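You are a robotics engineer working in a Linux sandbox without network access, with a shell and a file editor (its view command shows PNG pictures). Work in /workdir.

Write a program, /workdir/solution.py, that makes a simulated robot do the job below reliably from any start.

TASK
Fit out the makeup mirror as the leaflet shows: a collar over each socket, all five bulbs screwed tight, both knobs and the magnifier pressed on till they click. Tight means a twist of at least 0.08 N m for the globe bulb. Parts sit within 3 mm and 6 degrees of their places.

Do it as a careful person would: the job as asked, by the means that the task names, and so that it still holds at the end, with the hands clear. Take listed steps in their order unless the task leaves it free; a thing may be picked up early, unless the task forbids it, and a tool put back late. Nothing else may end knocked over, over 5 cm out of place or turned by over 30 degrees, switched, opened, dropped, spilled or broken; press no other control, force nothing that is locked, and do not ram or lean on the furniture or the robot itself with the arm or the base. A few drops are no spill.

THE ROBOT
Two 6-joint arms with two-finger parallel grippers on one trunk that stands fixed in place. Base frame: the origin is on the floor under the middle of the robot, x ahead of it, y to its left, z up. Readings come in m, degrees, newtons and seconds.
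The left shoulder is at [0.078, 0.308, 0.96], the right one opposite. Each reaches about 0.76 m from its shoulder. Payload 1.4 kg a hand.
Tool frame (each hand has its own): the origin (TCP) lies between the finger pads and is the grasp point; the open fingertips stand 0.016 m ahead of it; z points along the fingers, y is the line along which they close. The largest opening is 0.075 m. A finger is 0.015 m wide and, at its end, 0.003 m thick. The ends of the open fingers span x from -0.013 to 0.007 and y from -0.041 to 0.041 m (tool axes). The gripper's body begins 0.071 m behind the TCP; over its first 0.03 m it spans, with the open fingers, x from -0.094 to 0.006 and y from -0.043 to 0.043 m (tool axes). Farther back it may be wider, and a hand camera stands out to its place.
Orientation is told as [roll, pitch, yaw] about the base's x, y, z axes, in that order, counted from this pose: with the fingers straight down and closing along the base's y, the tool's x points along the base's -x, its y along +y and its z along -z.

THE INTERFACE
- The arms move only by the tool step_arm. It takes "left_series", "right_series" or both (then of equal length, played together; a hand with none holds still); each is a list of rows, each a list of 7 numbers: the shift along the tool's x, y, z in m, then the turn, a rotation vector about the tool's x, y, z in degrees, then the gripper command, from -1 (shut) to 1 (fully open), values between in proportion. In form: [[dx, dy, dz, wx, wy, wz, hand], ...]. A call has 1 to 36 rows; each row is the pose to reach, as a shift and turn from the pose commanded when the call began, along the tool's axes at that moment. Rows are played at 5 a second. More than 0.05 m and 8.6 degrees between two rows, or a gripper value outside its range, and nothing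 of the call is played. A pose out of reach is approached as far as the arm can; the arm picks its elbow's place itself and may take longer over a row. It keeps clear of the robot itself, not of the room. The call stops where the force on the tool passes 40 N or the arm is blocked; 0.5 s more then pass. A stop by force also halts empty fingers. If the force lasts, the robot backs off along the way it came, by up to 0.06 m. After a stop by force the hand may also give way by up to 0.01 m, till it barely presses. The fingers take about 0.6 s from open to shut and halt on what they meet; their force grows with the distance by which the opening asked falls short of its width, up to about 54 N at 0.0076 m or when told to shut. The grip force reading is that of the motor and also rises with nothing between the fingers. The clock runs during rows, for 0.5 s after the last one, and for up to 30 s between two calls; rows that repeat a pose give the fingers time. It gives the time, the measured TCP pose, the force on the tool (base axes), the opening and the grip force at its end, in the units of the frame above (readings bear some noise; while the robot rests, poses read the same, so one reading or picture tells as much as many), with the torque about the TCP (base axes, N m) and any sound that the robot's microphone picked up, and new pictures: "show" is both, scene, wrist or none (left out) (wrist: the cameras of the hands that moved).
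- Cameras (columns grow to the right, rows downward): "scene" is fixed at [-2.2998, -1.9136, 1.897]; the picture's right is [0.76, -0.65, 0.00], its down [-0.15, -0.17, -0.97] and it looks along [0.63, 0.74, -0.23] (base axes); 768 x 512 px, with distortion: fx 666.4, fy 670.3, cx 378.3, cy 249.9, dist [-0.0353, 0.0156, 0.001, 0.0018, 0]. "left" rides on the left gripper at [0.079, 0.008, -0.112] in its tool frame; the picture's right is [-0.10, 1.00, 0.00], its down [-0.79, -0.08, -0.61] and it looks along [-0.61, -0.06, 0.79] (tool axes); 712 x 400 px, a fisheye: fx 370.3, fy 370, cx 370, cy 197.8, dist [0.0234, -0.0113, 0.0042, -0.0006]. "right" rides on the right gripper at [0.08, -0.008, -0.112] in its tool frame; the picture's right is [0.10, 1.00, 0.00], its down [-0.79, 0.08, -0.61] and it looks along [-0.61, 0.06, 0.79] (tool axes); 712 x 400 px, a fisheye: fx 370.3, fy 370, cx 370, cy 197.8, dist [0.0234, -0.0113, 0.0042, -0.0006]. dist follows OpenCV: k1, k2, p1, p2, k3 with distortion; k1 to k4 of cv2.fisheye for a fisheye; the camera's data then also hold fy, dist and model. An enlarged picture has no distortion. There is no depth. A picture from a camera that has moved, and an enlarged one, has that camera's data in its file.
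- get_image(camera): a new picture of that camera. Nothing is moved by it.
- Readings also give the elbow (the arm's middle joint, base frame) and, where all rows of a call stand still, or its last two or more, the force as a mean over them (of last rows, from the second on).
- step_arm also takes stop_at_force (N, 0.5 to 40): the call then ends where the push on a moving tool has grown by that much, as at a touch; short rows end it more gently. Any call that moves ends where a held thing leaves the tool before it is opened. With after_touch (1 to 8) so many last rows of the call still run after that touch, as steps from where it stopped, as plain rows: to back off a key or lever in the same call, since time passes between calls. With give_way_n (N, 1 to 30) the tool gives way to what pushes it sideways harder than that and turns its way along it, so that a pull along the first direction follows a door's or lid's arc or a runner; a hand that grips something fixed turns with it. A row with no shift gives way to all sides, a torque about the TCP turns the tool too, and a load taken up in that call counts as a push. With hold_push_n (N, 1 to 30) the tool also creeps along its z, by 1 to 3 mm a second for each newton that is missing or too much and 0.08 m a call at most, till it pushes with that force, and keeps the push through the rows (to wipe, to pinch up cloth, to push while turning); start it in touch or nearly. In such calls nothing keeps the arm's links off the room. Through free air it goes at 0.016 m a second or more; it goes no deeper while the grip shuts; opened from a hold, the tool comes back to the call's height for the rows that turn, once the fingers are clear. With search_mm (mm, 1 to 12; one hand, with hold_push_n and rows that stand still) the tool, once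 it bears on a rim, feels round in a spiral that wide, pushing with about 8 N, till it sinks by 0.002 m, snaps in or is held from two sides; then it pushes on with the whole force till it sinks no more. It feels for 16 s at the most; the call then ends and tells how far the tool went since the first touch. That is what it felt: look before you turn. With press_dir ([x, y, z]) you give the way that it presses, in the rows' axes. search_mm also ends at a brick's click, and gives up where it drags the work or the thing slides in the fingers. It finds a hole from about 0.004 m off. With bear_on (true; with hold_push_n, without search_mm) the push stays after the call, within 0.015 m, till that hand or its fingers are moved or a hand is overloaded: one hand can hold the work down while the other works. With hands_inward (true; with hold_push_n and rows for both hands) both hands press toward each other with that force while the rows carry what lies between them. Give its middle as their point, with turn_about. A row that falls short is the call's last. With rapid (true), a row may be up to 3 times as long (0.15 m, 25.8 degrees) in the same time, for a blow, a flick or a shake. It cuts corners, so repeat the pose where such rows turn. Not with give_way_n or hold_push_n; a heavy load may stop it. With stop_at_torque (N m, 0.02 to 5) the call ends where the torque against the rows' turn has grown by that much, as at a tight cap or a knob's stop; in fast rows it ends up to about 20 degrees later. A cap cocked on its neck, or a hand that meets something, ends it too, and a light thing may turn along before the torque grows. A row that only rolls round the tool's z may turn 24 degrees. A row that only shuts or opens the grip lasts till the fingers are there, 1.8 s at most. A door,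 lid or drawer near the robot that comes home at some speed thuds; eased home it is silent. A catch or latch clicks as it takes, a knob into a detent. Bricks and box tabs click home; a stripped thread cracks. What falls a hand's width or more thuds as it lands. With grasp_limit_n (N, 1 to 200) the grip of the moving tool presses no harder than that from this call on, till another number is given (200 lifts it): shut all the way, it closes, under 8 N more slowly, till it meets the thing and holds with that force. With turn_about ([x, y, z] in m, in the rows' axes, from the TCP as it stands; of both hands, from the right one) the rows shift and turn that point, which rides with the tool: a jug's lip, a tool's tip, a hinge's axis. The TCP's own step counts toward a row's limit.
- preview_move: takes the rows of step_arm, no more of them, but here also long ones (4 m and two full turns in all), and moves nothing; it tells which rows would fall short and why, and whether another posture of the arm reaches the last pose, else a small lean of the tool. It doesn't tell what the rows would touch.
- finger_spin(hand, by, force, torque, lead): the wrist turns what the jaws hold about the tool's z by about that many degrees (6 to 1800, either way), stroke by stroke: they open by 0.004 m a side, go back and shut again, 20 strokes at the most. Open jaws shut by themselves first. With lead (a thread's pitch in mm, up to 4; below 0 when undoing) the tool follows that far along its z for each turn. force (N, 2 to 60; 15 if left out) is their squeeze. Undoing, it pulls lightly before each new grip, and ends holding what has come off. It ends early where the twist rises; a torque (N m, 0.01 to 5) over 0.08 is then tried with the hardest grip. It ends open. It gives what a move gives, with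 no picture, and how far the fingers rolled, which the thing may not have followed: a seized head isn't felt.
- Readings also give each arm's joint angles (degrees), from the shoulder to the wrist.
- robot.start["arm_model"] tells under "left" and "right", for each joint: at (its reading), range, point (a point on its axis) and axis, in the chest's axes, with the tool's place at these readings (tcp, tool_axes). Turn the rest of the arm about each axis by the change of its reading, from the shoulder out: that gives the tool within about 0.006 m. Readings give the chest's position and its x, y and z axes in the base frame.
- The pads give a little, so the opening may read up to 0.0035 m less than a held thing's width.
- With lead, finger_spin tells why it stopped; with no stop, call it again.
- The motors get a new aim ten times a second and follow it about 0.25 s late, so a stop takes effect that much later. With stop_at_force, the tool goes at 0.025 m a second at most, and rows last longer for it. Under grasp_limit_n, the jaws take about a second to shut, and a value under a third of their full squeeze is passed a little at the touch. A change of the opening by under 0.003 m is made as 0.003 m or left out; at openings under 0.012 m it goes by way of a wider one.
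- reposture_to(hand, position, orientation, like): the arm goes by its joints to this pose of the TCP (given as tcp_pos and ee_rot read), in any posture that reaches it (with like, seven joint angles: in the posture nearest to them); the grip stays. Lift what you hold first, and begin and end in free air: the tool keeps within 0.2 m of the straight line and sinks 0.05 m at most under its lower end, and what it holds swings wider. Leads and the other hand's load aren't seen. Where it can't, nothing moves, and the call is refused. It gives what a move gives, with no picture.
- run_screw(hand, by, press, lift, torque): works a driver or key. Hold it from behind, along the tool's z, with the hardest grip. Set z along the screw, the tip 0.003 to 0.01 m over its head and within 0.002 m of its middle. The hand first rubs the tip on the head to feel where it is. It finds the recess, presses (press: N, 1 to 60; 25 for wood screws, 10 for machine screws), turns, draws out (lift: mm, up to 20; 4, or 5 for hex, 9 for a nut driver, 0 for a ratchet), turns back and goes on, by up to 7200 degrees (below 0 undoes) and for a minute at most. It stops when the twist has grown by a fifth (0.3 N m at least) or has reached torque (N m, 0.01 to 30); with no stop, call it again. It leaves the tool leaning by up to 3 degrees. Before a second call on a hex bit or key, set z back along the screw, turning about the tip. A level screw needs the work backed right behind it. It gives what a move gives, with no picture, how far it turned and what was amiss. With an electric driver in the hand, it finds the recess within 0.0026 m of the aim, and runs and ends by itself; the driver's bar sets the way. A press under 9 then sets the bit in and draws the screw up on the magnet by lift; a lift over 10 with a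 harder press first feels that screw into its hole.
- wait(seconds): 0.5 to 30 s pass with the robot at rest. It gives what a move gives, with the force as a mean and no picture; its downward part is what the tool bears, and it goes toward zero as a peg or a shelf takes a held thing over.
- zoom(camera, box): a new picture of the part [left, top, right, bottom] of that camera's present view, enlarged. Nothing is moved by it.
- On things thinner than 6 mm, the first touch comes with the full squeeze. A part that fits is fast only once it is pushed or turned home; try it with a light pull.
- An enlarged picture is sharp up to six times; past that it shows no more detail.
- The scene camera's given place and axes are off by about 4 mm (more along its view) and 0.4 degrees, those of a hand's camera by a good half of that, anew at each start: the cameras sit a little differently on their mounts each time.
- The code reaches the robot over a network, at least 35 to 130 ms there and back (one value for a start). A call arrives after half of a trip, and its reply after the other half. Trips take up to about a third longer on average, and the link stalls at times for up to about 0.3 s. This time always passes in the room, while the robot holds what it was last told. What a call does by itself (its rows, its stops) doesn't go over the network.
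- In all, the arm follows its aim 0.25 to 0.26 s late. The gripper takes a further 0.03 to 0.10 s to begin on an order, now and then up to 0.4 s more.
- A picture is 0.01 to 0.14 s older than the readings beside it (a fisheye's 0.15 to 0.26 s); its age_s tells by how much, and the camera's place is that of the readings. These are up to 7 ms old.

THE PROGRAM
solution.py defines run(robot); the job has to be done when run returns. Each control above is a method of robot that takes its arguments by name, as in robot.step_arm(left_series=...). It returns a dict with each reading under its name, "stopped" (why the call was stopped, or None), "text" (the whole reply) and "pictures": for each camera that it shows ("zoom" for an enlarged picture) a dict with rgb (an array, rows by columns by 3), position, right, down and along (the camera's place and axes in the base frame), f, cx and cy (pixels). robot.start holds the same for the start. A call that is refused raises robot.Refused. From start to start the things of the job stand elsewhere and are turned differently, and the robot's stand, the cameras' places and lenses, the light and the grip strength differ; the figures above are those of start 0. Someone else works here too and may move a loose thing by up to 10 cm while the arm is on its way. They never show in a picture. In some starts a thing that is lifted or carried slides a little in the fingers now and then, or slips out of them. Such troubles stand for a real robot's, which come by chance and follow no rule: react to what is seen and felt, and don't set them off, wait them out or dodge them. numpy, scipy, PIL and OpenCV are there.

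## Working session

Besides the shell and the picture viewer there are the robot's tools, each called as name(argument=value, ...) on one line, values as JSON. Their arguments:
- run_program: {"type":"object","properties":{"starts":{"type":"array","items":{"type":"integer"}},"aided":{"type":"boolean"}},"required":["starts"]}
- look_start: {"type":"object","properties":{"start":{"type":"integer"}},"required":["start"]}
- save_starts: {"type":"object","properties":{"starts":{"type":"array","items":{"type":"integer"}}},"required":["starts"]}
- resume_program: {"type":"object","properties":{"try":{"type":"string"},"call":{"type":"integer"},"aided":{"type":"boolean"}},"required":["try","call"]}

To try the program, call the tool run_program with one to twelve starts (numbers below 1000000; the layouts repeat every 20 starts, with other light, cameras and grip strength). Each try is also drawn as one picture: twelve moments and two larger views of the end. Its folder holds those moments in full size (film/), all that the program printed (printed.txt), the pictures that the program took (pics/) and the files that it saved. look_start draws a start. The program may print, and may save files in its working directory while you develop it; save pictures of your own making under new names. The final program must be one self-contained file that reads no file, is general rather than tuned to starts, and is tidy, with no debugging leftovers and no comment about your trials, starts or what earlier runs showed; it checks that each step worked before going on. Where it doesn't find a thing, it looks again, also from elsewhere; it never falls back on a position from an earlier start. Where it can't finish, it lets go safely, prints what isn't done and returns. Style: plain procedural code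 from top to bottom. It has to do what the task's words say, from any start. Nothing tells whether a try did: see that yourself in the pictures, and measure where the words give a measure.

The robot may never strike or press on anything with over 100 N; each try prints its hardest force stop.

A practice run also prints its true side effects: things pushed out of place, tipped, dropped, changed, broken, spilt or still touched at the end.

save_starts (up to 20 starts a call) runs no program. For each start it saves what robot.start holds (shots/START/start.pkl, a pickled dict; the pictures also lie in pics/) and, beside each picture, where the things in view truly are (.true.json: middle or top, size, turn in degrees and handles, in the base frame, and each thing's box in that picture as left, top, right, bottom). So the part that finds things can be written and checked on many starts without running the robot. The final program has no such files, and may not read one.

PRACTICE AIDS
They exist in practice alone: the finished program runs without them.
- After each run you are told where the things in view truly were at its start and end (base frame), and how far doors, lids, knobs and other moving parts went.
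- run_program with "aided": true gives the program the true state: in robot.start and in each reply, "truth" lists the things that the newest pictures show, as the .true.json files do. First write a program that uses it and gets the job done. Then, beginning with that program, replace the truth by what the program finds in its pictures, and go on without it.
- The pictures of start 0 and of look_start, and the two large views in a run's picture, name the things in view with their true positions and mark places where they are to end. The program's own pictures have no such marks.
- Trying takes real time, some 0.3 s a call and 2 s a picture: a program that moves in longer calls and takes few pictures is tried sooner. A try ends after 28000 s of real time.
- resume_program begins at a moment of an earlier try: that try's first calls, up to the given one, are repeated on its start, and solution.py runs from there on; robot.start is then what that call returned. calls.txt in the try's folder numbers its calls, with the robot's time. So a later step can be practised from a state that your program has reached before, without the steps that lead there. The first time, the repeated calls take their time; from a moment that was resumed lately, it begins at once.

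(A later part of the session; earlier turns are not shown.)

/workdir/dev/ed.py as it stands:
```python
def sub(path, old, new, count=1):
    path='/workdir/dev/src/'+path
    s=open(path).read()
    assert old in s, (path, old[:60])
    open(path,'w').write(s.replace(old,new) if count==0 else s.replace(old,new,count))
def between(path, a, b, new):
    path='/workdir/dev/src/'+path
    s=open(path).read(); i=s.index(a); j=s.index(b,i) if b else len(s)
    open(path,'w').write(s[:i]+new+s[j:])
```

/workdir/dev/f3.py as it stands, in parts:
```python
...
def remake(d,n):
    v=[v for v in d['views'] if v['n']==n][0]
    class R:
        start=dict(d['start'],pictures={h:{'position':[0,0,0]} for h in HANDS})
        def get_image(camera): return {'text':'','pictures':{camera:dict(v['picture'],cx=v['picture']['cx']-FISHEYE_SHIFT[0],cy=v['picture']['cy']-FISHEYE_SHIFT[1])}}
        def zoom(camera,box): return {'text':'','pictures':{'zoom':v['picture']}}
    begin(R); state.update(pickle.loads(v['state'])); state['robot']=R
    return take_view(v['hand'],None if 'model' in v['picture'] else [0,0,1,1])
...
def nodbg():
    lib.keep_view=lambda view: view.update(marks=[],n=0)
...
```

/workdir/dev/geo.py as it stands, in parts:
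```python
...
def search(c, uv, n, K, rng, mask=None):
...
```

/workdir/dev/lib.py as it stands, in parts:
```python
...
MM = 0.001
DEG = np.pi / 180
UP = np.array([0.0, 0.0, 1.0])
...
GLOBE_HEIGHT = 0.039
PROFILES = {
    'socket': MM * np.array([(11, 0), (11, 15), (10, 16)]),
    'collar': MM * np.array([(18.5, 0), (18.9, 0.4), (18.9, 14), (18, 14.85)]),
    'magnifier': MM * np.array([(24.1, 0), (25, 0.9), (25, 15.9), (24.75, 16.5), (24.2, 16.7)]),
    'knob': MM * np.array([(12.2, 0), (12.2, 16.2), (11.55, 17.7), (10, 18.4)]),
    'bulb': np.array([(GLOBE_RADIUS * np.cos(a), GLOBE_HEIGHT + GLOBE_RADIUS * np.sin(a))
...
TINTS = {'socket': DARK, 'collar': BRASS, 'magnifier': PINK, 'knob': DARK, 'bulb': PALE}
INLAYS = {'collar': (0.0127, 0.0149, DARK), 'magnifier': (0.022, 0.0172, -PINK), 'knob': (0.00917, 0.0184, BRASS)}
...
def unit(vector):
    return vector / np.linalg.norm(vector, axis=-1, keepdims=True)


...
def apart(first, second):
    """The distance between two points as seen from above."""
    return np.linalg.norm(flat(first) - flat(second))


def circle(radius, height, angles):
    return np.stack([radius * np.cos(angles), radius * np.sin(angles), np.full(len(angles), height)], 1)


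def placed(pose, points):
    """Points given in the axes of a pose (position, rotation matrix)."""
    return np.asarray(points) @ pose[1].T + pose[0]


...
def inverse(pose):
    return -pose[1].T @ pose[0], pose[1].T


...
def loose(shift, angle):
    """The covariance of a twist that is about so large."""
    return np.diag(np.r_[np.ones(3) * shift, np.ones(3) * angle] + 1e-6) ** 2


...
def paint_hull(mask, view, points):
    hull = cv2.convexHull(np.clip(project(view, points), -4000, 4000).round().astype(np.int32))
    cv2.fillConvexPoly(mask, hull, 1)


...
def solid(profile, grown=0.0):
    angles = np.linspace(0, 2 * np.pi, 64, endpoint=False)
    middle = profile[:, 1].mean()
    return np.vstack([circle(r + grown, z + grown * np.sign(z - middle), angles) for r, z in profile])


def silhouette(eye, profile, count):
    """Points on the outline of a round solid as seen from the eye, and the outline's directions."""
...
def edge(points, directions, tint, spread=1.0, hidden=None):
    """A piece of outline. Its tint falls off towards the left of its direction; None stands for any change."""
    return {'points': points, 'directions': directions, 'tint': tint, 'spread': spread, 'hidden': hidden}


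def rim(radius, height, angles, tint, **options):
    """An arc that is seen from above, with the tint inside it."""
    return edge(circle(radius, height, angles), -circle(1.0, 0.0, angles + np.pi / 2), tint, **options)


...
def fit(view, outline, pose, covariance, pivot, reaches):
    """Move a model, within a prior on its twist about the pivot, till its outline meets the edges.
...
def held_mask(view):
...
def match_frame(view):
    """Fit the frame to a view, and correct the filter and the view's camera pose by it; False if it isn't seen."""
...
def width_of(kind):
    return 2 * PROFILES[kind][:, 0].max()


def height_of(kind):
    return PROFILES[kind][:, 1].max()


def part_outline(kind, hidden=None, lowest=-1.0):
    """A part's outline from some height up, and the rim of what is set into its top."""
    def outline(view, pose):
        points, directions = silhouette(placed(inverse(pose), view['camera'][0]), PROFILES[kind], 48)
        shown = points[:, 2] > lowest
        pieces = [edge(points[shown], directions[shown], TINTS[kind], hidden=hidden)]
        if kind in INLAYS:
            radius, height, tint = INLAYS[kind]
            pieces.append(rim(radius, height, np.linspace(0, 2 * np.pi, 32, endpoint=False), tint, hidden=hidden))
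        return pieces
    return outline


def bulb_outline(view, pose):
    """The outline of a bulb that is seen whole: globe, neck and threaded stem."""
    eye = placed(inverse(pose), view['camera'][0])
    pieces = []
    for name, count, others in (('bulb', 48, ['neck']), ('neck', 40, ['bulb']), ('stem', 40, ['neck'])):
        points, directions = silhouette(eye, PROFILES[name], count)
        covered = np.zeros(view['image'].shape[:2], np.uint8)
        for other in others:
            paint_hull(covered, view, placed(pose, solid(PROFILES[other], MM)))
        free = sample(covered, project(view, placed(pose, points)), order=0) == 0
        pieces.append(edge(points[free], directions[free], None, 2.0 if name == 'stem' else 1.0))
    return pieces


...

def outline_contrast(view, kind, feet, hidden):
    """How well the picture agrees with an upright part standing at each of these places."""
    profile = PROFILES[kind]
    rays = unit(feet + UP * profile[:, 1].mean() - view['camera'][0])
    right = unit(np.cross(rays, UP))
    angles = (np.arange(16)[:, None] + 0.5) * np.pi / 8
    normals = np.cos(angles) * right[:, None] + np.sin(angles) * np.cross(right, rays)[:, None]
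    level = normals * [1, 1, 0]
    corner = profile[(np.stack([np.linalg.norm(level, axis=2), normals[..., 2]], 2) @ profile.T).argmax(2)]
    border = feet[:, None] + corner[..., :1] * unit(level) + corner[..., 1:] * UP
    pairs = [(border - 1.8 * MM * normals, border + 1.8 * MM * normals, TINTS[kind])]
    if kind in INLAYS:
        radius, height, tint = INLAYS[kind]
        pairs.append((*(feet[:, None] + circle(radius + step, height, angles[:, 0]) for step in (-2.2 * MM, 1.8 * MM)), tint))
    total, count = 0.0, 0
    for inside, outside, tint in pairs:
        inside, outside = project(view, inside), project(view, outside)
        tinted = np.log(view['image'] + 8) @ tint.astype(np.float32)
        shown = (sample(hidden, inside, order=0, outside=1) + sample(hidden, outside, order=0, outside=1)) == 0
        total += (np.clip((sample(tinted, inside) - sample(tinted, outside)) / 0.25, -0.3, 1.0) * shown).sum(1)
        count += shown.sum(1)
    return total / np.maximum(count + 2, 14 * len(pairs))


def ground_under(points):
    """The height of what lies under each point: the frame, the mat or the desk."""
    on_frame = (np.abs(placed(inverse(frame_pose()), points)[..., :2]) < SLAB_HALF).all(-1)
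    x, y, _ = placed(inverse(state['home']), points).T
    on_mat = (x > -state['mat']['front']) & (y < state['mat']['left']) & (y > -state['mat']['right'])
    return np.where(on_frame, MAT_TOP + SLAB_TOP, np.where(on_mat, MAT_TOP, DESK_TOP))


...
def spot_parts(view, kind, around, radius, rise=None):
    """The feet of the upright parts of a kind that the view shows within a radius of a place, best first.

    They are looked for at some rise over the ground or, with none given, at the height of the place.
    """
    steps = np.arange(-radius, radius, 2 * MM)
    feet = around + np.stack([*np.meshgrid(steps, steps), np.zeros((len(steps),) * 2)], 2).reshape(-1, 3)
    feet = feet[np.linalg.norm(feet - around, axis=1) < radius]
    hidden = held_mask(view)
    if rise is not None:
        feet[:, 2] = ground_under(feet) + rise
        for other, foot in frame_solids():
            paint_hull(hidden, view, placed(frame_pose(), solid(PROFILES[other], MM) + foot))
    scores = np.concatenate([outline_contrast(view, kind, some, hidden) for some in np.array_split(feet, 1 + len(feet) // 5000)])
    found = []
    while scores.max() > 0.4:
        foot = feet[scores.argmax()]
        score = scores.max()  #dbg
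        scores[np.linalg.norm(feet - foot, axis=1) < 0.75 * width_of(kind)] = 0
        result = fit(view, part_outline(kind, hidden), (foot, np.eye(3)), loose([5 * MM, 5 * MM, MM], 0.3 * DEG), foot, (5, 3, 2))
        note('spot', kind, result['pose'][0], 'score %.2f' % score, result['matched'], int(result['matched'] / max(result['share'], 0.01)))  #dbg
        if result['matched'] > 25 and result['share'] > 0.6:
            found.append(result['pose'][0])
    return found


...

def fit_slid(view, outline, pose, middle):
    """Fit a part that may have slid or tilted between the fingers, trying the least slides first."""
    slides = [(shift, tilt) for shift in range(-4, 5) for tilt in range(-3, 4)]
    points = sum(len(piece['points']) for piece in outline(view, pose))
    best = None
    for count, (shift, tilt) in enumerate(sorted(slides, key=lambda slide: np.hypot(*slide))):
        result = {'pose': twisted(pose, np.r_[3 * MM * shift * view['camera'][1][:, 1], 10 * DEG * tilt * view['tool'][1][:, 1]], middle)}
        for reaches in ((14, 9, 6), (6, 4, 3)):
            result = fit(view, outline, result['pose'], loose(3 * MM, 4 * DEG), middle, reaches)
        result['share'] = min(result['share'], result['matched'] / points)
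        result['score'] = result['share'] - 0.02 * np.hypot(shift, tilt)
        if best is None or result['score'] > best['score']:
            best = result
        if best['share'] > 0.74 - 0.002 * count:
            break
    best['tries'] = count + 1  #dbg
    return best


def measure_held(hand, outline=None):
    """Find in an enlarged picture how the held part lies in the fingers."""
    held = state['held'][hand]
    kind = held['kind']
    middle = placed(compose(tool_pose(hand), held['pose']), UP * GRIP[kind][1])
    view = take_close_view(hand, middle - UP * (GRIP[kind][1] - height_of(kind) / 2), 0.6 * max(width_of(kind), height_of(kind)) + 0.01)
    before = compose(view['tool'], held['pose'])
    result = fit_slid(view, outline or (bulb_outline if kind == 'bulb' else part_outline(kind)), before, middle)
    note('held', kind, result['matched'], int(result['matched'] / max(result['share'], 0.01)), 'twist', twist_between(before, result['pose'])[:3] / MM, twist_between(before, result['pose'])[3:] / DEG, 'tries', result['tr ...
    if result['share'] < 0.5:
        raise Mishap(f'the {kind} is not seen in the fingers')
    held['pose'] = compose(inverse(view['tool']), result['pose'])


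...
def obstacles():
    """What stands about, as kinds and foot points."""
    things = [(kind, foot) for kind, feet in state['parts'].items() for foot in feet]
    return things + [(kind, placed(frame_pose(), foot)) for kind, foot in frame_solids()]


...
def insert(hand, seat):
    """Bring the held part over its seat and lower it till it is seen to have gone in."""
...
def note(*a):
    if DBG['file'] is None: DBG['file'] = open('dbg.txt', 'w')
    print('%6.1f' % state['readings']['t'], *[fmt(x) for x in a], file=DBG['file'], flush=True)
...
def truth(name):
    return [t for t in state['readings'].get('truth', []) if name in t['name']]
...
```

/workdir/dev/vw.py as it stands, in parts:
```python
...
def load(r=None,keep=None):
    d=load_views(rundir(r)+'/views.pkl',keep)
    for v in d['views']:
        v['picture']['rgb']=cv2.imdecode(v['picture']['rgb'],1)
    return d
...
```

View /workdir/pics/m.png

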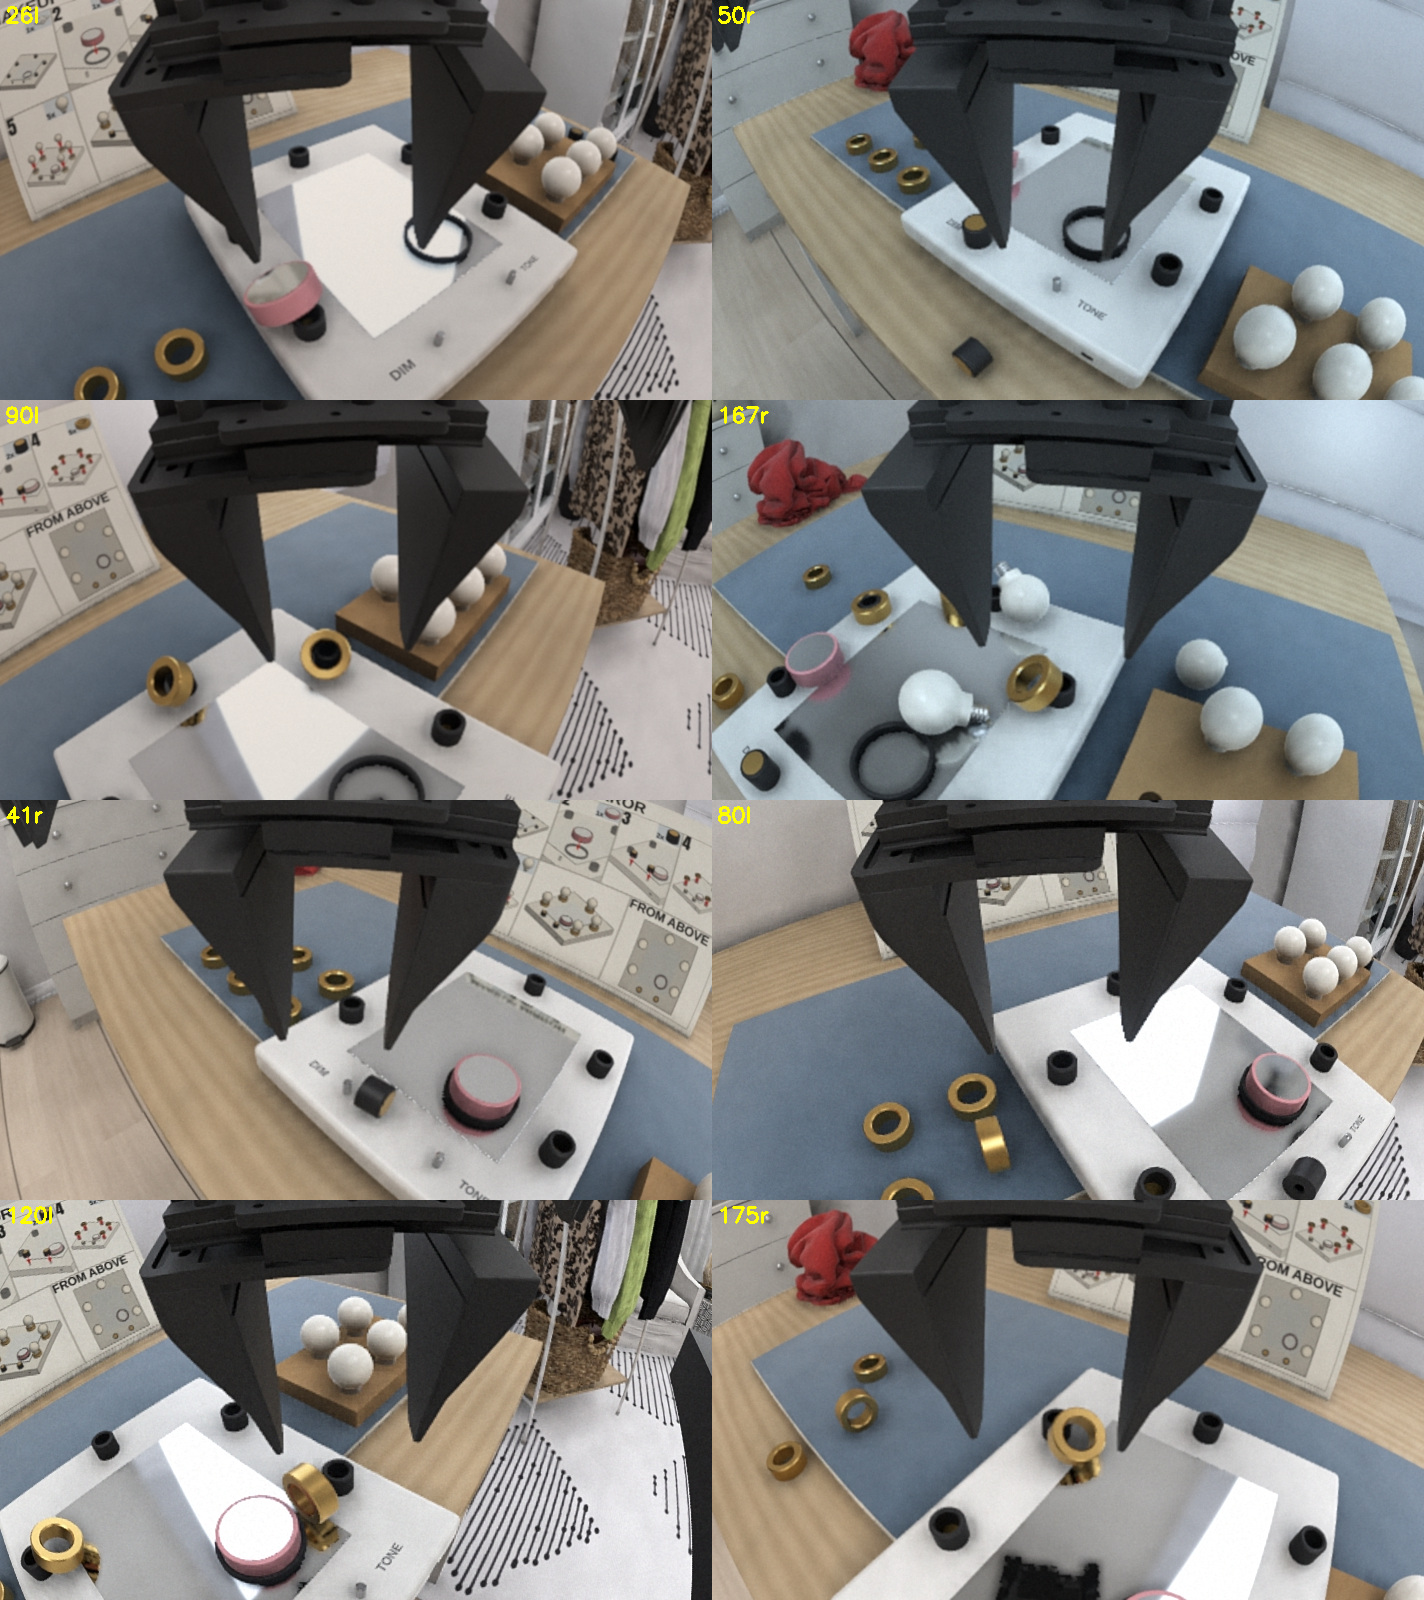

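```bash
cd /workdir; python3 - <<'E'
import sys; sys.path.insert(0,'dev')
from ed import sub, between
between('35_parts.py', 'def part_outline(', 'def bulb_outline', '''def part_outline(kind, hidden=None, lowest=-1.0):
    """A part's outline from some height up, and the rim of what is set into its top."""
    def outline(view, pose):
        eye = placed(inverse(pose), view['camera'][0])
        points, directions = silhouette(eye, PROFILES[kind], 48)
        shown = points[:, 2] > lowest
        pieces = [edge(points[shown], directions[shown], TINTS[kind], hidden=hidden)]
        if kind in INLAYS and unit(eye)[2] > 0.25:
            radius, height, tint = INLAYS[kind]
            pieces.append(rim(radius, height, np.linspace(0, 2 * np.pi, 32, endpoint=False), tint, hidden=hidden))
        return pieces
    return outline


''')
between('35_parts.py', 'def outline_contrast(', "    total, count = 0.0, 0", '''def whole_outline(kind):
    return bulb_outline if kind == 'bulb' else part_outline(kind)


def outline_contrast(view, kind, feet, axes, hidden):
    """How well the picture agrees with a part that has its foot at each of these places and stands along these axes."""
    profile, feet, axes = PROFILES[kind], feet[:, None], axes[..., None, :]
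    angles = (np.arange(16)[:, None] + 0.5) * np.pi / 8

    def around(axis):
        first = unit(np.cross(axis, [1.0, 0.01, 0.0]))
        return np.cos(angles) * first + np.sin(angles) * np.cross(first, axis)

    normals = around(unit(feet + axes * middle_of(kind) - view['camera'][0]))
    rise = (normals * axes).sum(2)
    corner = profile[(np.stack([np.sqrt(1 - rise ** 2), rise], 2) @ profile.T).argmax(2)]
    border = feet + corner[..., :1] * unit(normals - rise[..., None] * axes) + corner[..., 1:] * axes
    pairs = [(border - 1.8 * MM * normals, border + 1.8 * MM * normals, TINTS[kind])]
    if kind in INLAYS:
        radius, height, tint = INLAYS[kind]
        pairs.append((*(feet + height * axes + (radius + step) * around(axes) for step in (-2.2 * MM, 1.8 * MM)), tint))
''')
sub('35_parts.py', "outline_contrast(view, kind, some, hidden) for some in np.array_split(feet, 1 + len(feet) // 5000)])", "outline_contrast(view, kind, some, UP, hidden) for some in np.array_split(feet, 8)])")
sub('35_parts.py', "outline or (bulb_outline if kind == 'bulb' else part_outline(kind))", "outline or whole_outline(kind)")
sub('35_parts.py', "def part_outline(", '''def middle_of(kind):
    return GLOBE_HEIGHT if kind == 'bulb' else height_of(kind) / 2


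def part_outline(''')
sub('35_parts.py', "def fit_slid(", '''def lying(kind, middle, axis):
    """The pose of a part with this middle and axis."""
    return middle - axis * middle_of(kind), Rotation.align_vectors([axis], [UP])[0].as_matrix()


def fit_fallen(view, kind, poses, reaches):
    """The best fit of a part from several first poses."""
    results = [fit(view, whole_outline(kind), pose, loose(5 * MM, 15 * DEG), placed(pose, UP * middle_of(kind)), reaches) for pose in poses]
    return max(results, key=lambda result: result['matched'] * (result['share'] - 0.5))


def spot_fallen(view, kind, around, radius):
    """The pose of a part that the view shows near a place, however it lies, leaving out the known things; or None."""
    hidden = held_mask(view)
    for other, foot in obstacles():
        paint_hull(hidden, view, solid(PROFILES[other], MM) + foot)
    random = np.random.default_rng(0)
    middles, axes = around + random.uniform(-radius, radius, (40000, 3)), unit(random.normal(size=(40000, 3)))
    middles[:, 2] = ground_under(middles) + random.uniform(0.007, 0.035, len(middles))
    scores = np.concatenate([outline_contrast(view, kind, some - way * middle_of(kind), way, hidden)
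                             for some, way in zip(np.split(middles, 8), np.split(axes, 8))])
    middles, axes, scores = (values[np.argsort(-scores)[:200]] for values in (middles, axes, scores))
    for spread in np.linspace(1.0, 0.2, 60):
        moved, turned = middles + random.normal(0, 2.5 * MM * spread, middles.shape), unit(axes + random.normal(0, 0.3 * spread, axes.shape))
        new = outline_contrast(view, kind, moved - turned * middle_of(kind), turned, hidden)
        middles[new > scores], axes[new > scores], scores = moved[new > scores], turned[new > scores], np.maximum(new, scores)
    for _ in range(3):
        middle, axis, score = middles[scores.argmax()], axes[scores.argmax()], scores.max()
        scores[np.linalg.norm((middles - middle)[:, :2], axis=1) < width_of(kind) / 2] = 0
        ways = [axis, -axis] if kind != 'bulb' else [unit(way) for rise in (-0.6, 0.4, 1.7) for way in circle(1.0, rise, np.arange(14) * 0.45)]
        result = fit_fallen(view, kind, [lying(kind, middle, way) for way in ways], (6, 4, 3, 2))
        note('fallen', kind, placed(result['pose'], UP * height_of(kind) / 2), 'axis', result['pose'][1][:, 2], 'score %.2f' % score, result['matched'], '%.2f' % result['share'])  #dbg
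        yield result, score


def fit_slid(''')
E
dev/build.sh m_none.py; cat > dev/t17.py <<'E'
import sys; sys.path.insert(0,'/workdir/dev')
from f3 import *
nodbg()
import lib
lib.note=lambda *a: None
for run in sys.argv[1:]:
    L=open(f'/workdir/runs/{run}/dbg.txt').read().split('\n')
    items=[(int(m[1]),m[2],np.array(m[3].split(),float)) for m in (re.search(r'DATA (\d+) (\w+) \[(.*?)\]',l) for l in L) if m]
    d=load(run,[i[0] for i in items])
    for n,kind,spot in items:
        v=remake(d,n); match_frame(v); t0=time.time()
        T=[t for t in truth(kind if kind!='bulb' else 'globe') if apart(t['centre'],spot)<0.2 and all(apart(t['centre'],f)>0.012 for k,f in obstacles() if k==kind)]
        out=[]
        for r,score in spot_fallen(v,kind,spot,0.16):
            c=placed(r['pose'],UP*height_of(kind)/2); tilt=np.arccos(r['pose'][1][2,2])/DEG
            t=min(T,key=lambda t:np.linalg.norm(t['centre']-c)) if T else None
            e=np.linalg.norm(t['centre']-c)/MM if t else 99
            out.append('%.2f %d/%.2f %s'%(score,r['matched'],r['share'],'e%.0f t%.0f/%d'%(e,tilt,t['tilt']) if e<25 else 'XX'))
        print(run[-1],n,kind[:4],len(T),'%.1fs'%(time.time()-t0),' | '.join(out),flush=True)
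E
python3 dev/t17.py 031_start2 031_start4 2>&1 | cut -c1-130
```

```text
2 26 magn 1 1.4s 0.57 35/0.73 e10 t83/28 | 0.32 4/0.08 XX | 0.30 4/0.08 XX
2 27 magn 1 1.1s 0.52 49/0.61 e8 t29/28 | 0.33 7/0.15 XX | 0.29 6/0.12 XX
2 28 magn 1 1.1s 0.68 37/1.00 e9 t153/28 | 0.31 3/0.13 XX | 0.31 16/0.33 e24 t137/28
2 50 knob 1 1.0s 0.87 74/0.93 e8 t88/90 | 0.52 5/0.15 XX | 0.47 12/0.25 e22 t106/90
2 51 knob 1 0.9s 0.94 45/0.94 e14 t131/90 | 0.65 11/0.23 XX | 0.46 9/0.23 XX
2 52 knob 1 1.0s 0.62 43/1.00 e11 t92/90 | 0.55 19/0.40 XX | 0.52 23/0.66 XX
2 74 coll 1 1.1s 0.83 32/0.67 e6 t112/38 | 0.83 18/0.38 XX | 0.78 35/0.73 e25 t145/38
2 75 coll 1 1.0s 0.88 22/0.46 e8 t138/38 | 0.85 21/0.44 XX | 0.83 47/0.98 e14 t145/38
2 76 coll 1 1.1s 0.85 20/0.42 XX | 0.85 51/0.64 e7 t71/38 | 0.78 20/0.42 e24 t110/38
2 90 coll 2 1.1s 0.92 46/0.96 e10 t99/38 | 0.89 27/0.56 XX | 0.82 45/0.94 e6 t150/38
2 91 coll 2 1.1s 0.92 44/0.92 e12 t96/38 | 0.89 22/0.46 XX | 0.82 46/0.96 e9 t150/38
2 92 coll 2 1.1s 0.93 43/0.90 e10 t97/38 | 0.88 24/0.50 XX | 0.81 68/0.85 e5 t46/38
2 106 coll 1 1.1s 0.52 0/0.00 XX | 0.47 0/0.00 XX | 0.47 0/0.00 XX
2 107 coll 1 1.1s 0.51 0/0.00 XX | 0.47 11/0.23 XX | 0.46 0/0.00 XX
2 108 coll 1 1.0s 0.71 21/0.44 XX | 0.69 13/0.27 e17 t101/38 | 0.61 11/0.23 e16 t99/38
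2 119 coll 1 1.2s 0.88 46/0.96 XX | 0.78 31/0.65 XX | 0.57 4/0.08 XX
2 120 coll 1 1.0s 0.94 38/0.88 e8 t117/0 | 0.89 43/0.90 XX | 0.72 27/0.56 XX
2 121 coll 1 0.9s 0.56 3/0.06 XX | 0.56 0/0.00 XX | 0.48 7/0.15 XX
2 135 bulb 1 3.5s 0.65 7/0.18 XX | 0.56 34/0.51 XX | 0.53 41/0.48 XX
2 136 bulb 1 3.3s 0.67 41/0.47 XX | 0.63 72/0.84 e11 t121/121 | 0.56 29/0.42 XX
2 137 bulb 1 3.4s 0.64 65/0.78 e10 t123/121 | 0.62 33/0.44 XX | 0.62 53/0.66 XX
2 151 bulb 2 3.0s 0.65 40/0.62 e20 t68/123 | 0.61 70/0.82 e13 t117/123 | 0.59 6/0.13 XX
2 152 bulb 2 3.4s 0.77 64/0.75 e16 t116/123 | 0.69 47/0.67 XX | 0.60 46/0.74 e16 t15/123
2 153 bulb 2 3.3s 0.70 14/0.33 XX | 0.67 56/0.77 e17 t22/123 | 0.60 51/0.62 XX
2 167 bulb 3 3.7s 0.89 46/0.96 XX | 0.88 36/0.63 XX | 0.82 77/0.93 e7 t67/67
2 168 bulb 3 3.6s 0.89 48/1.00 XX | 0.88 45/0.70 XX | 0.80 77/0.99 e8 t65/67
2 169 bulb 3 3.8s 0.87 39/0.89 e17 t71/67 | 0.85 78/0.91 e8 t65/67 | 0.76 77/0.91 e9 t62/67
2 188 bulb 2 3.3s 0.87 69/0.85 e9 t41/65 | 0.67 37/0.51 e16 t21/67 | 0.65 46/0.57 e20 t71/65
2 189 bulb 2 3.1s 0.68 65/0.86 e8 t28/65 | 0.62 42/0.82 e20 t70/67 | 0.59 42/0.59 e2 t123/67
2 190 bulb 2 3.1s 0.68 34/0.83 XX | 0.61 59/0.80 e8 t74/67 | 0.60 66/0.79 e9 t55/65
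4 41 knob 1 1.0s 0.89 79/0.99 e6 t89/90 | 0.86 78/0.97 e12 t88/90 | 0.60 50/0.62 e21 t90/90
4 42 knob 1 0.9s 0.67 46/0.96 e9 t88/90 | 0.66 18/0.38 XX | 0.66 38/0.79 e12 t86/90
4 43 knob 1 0.9s 0.94 45/0.94 e7 t134/90 | 0.85 33/0.69 XX | 0.63 9/0.19 XX
4 55 knob 1 0.8s 0.84 15/0.31 XX | 0.82 71/0.89 e13 t86/90 | 0.81 72/0.90 e6 t87/90
4 56 knob 1 1.0s 0.60 21/0.44 XX | 0.59 24/0.50 XX | 0.58 45/0.56 XX
4 57 knob 1 1.0s 0.94 59/0.74 e20 t87/90 | 0.94 47/0.98 e8 t145/90 | 0.74 27/0.56 XX
4 80 coll 1 1.1s 0.66 22/0.46 XX | 0.62 19/0.40 XX | 0.55 20/0.42 XX
4 81 coll 1 1.1s 0.64 23/0.48 XX | 0.59 26/0.54 XX | 0.51 17/0.35 XX
4 82 coll 1 1.0s 0.60 16/0.33 XX | 0.52 9/0.19 XX | 0.45 0/0.00 XX
4 89 coll 0 1.0s 0.57 13/0.27 XX | 0.56 21/0.44 XX | 0.54 19/0.40 XX
4 90 coll 0 1.1s 0.57 13/0.27 XX | 0.51 11/0.23 XX | 0.49 25/0.52 XX
4 91 coll 0 1.0s 0.60 21/0.44 XX | 0.58 19/0.40 XX | 0.57 16/0.33 XX
4 104 coll 2 1.0s 0.92 43/0.90 e8 t89/30 | 0.86 8/0.17 XX | 0.62 14/0.29 XX
4 105 coll 2 1.1s 0.68 43/0.90 e5 t74/30 | 0.67 27/0.56 XX | 0.55 18/0.38 XX
4 106 coll 2 1.0s 0.93 69/0.86 e7 t30/30 | 0.55 20/0.42 XX | 0.51 7/0.17 XX
4 120 coll 2 1.1s 0.89 41/0.85 e4 t98/30 | 0.71 34/0.71 e14 t127/90 | 0.65 6/0.15 XX
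4 121 coll 2 1.0s 0.85 71/0.89 e16 t30/30 | 0.83 70/0.88 e5 t30/30 | 0.64 16/0.33 e9 t79/90
4 122 coll 2 1.0s 0.74 25/0.66 e9 t101/30 | 0.72 55/0.69 e15 t92/90 | 0.66 24/0.50 e15 t125/90
4 137 coll 4 0.9s 0.75 65/0.81 e14 t31/30 | 0.65 18/0.38 XX | 0.64 30/0.62 XX
4 138 coll 4 0.9s 0.93 48/1.00 e17 t63/30 | 0.85 42/0.88 e17 t60/30 | 0.69 31/0.65 XX
4 139 coll 4 1.0s 0.78 43/0.90 e11 t104/90 | 0.64 18/0.38 XX | 0.63 11/0.23 XX
4 152 bulb 0 3.5s 0.56 17/0.40 XX | 0.54 38/0.45 XX | 0.46 17/0.35 XX
4 153 bulb 0 3.6s 0.59 38/0.46 XX | 0.54 14/0.32 XX | 0.54 16/0.37 XX
4 154 bulb 0 3.2s 0.55 14/0.35 XX | 0.53 50/0.82 XX | 0.48 39/0.53 XX
4 157 bulb 0 3.5s 0.55 7/0.17 XX | 0.51 35/0.45 XX | 0.47 14/0.34 XX
4 158 bulb 0 3.1s 0.56 16/0.39 XX | 0.56 35/0.44 XX | 0.54 6/0.12 XX
4 159 bulb 0 3.5s 0.57 16/0.38 XX | 0.50 46/0.56 XX | 0.48 24/0.41 XX
4 162 bulb 0 3.8s 0.57 39/0.46 XX | 0.55 5/0.12 XX | 0.49 15/0.38 XX
4 163 bulb 0 3.1s 0.55 16/0.37 XX | 0.54 15/0.37 XX | 0.54 42/0.49 XX
4 164 bulb 0 3.1s 0.55 6/0.14 XX | 0.48 19/0.40 XX | 0.47 47/0.59 XX
4 175 bulb 1 3.4s 0.64 41/0.54 XX | 0.58 41/0.52 XX | 0.55 5/0.11 XX
4 176 bulb 1 3.2s 0.51 9/0.23 XX | 0.50 64/0.76 e16 t65/67 | 0.48 30/0.44 XX
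4 177 bulb 1 3.4s 0.81 55/0.81 e4 t11/67 | 0.64 28/0.44 XX | 0.58 23/0.41 XX
4 180 bulb 3 3.5s 0.75 28/0.65 XX | 0.69 43/0.67 XX | 0.64 36/0.58 XX
4 181 bulb 3 3.5s 0.83 34/0.87 e18 t115/0 | 0.74 39/0.85 XX | 0.72 34/0.83 XX
4 182 bulb 3 3.5s 0.84 30/0.73 e15 t25/0 | 0.76 32/0.76 e21 t34/0 | 0.71 46/0.66 XX
```

```bash
cd /workdir; ls; ls dev dev/src dev/src_v4; diff -rq dev/src dev/src_v4; wc -l dev/src/*; cat dev/final.sh
```

```text
__pycache__
dev
pics
runs
shots
solution.py
start0
dev:
ba.pkl
base.py
build.sh
cam.py
ed.py
empty.py
f1.py
f2.py
f3.py
final.sh
geo.py
kin.py
lg.sh
lib.py
m_drag.py
m_drop.py
m_e1.py
m_e2.py
m_e3.py
m_e4.py
m_e5.py
m_fing.py
m_full.py
m_leaf.py
m_none.py
m_t.py
mem.sh
mont.py
moved.py
sm.sh
sol_024.py
src
src_v1
src_v2
src_v3
src_v4
t1.py
t10.py
t11.py
t12.py
t13.py
t14.py
t15.py
t16.py
t17.py
t2.py
t3.py
t4.py
t5.py
t6.py
t7.py
t8.py
t9.py
undef.py
vw.py

dev/src:
00_head.py
10_arm.py
20_see.py
30_frame.py
35_parts.py
40_move.py
50_handle.py
60_shift.py
80_start.py
90_dbg.py

dev/src_v4:
00_head.py
10_arm.py
20_see.py
30_frame.py
35_parts.py
40_move.py
50_handle.py
60_shift.py
80_start.py
90_dbg.py
Files dev/src/35_parts.py and dev/src_v4/35_parts.py differ
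  166 dev/src/00_head.py
  180 dev/src/10_arm.py
  151 dev/src/20_see.py
  134 dev/src/30_frame.py
  240 dev/src/35_parts.py
  144 dev/src/40_move.py
  276 dev/src/50_handle.py
  124 dev/src/60_shift.py
   72 dev/src/80_start.py
   55 dev/src/90_dbg.py
 1542 total
#!/bin/bash
# builds the clean solution
cd /workdir; cat dev/src/[0-8]*.py | grep -v '#dbg$' > solution.py; python3 -m py_compile solution.py; python3 -m pyflakes solution.py 2>/dev/null; wc -l solution.py
```

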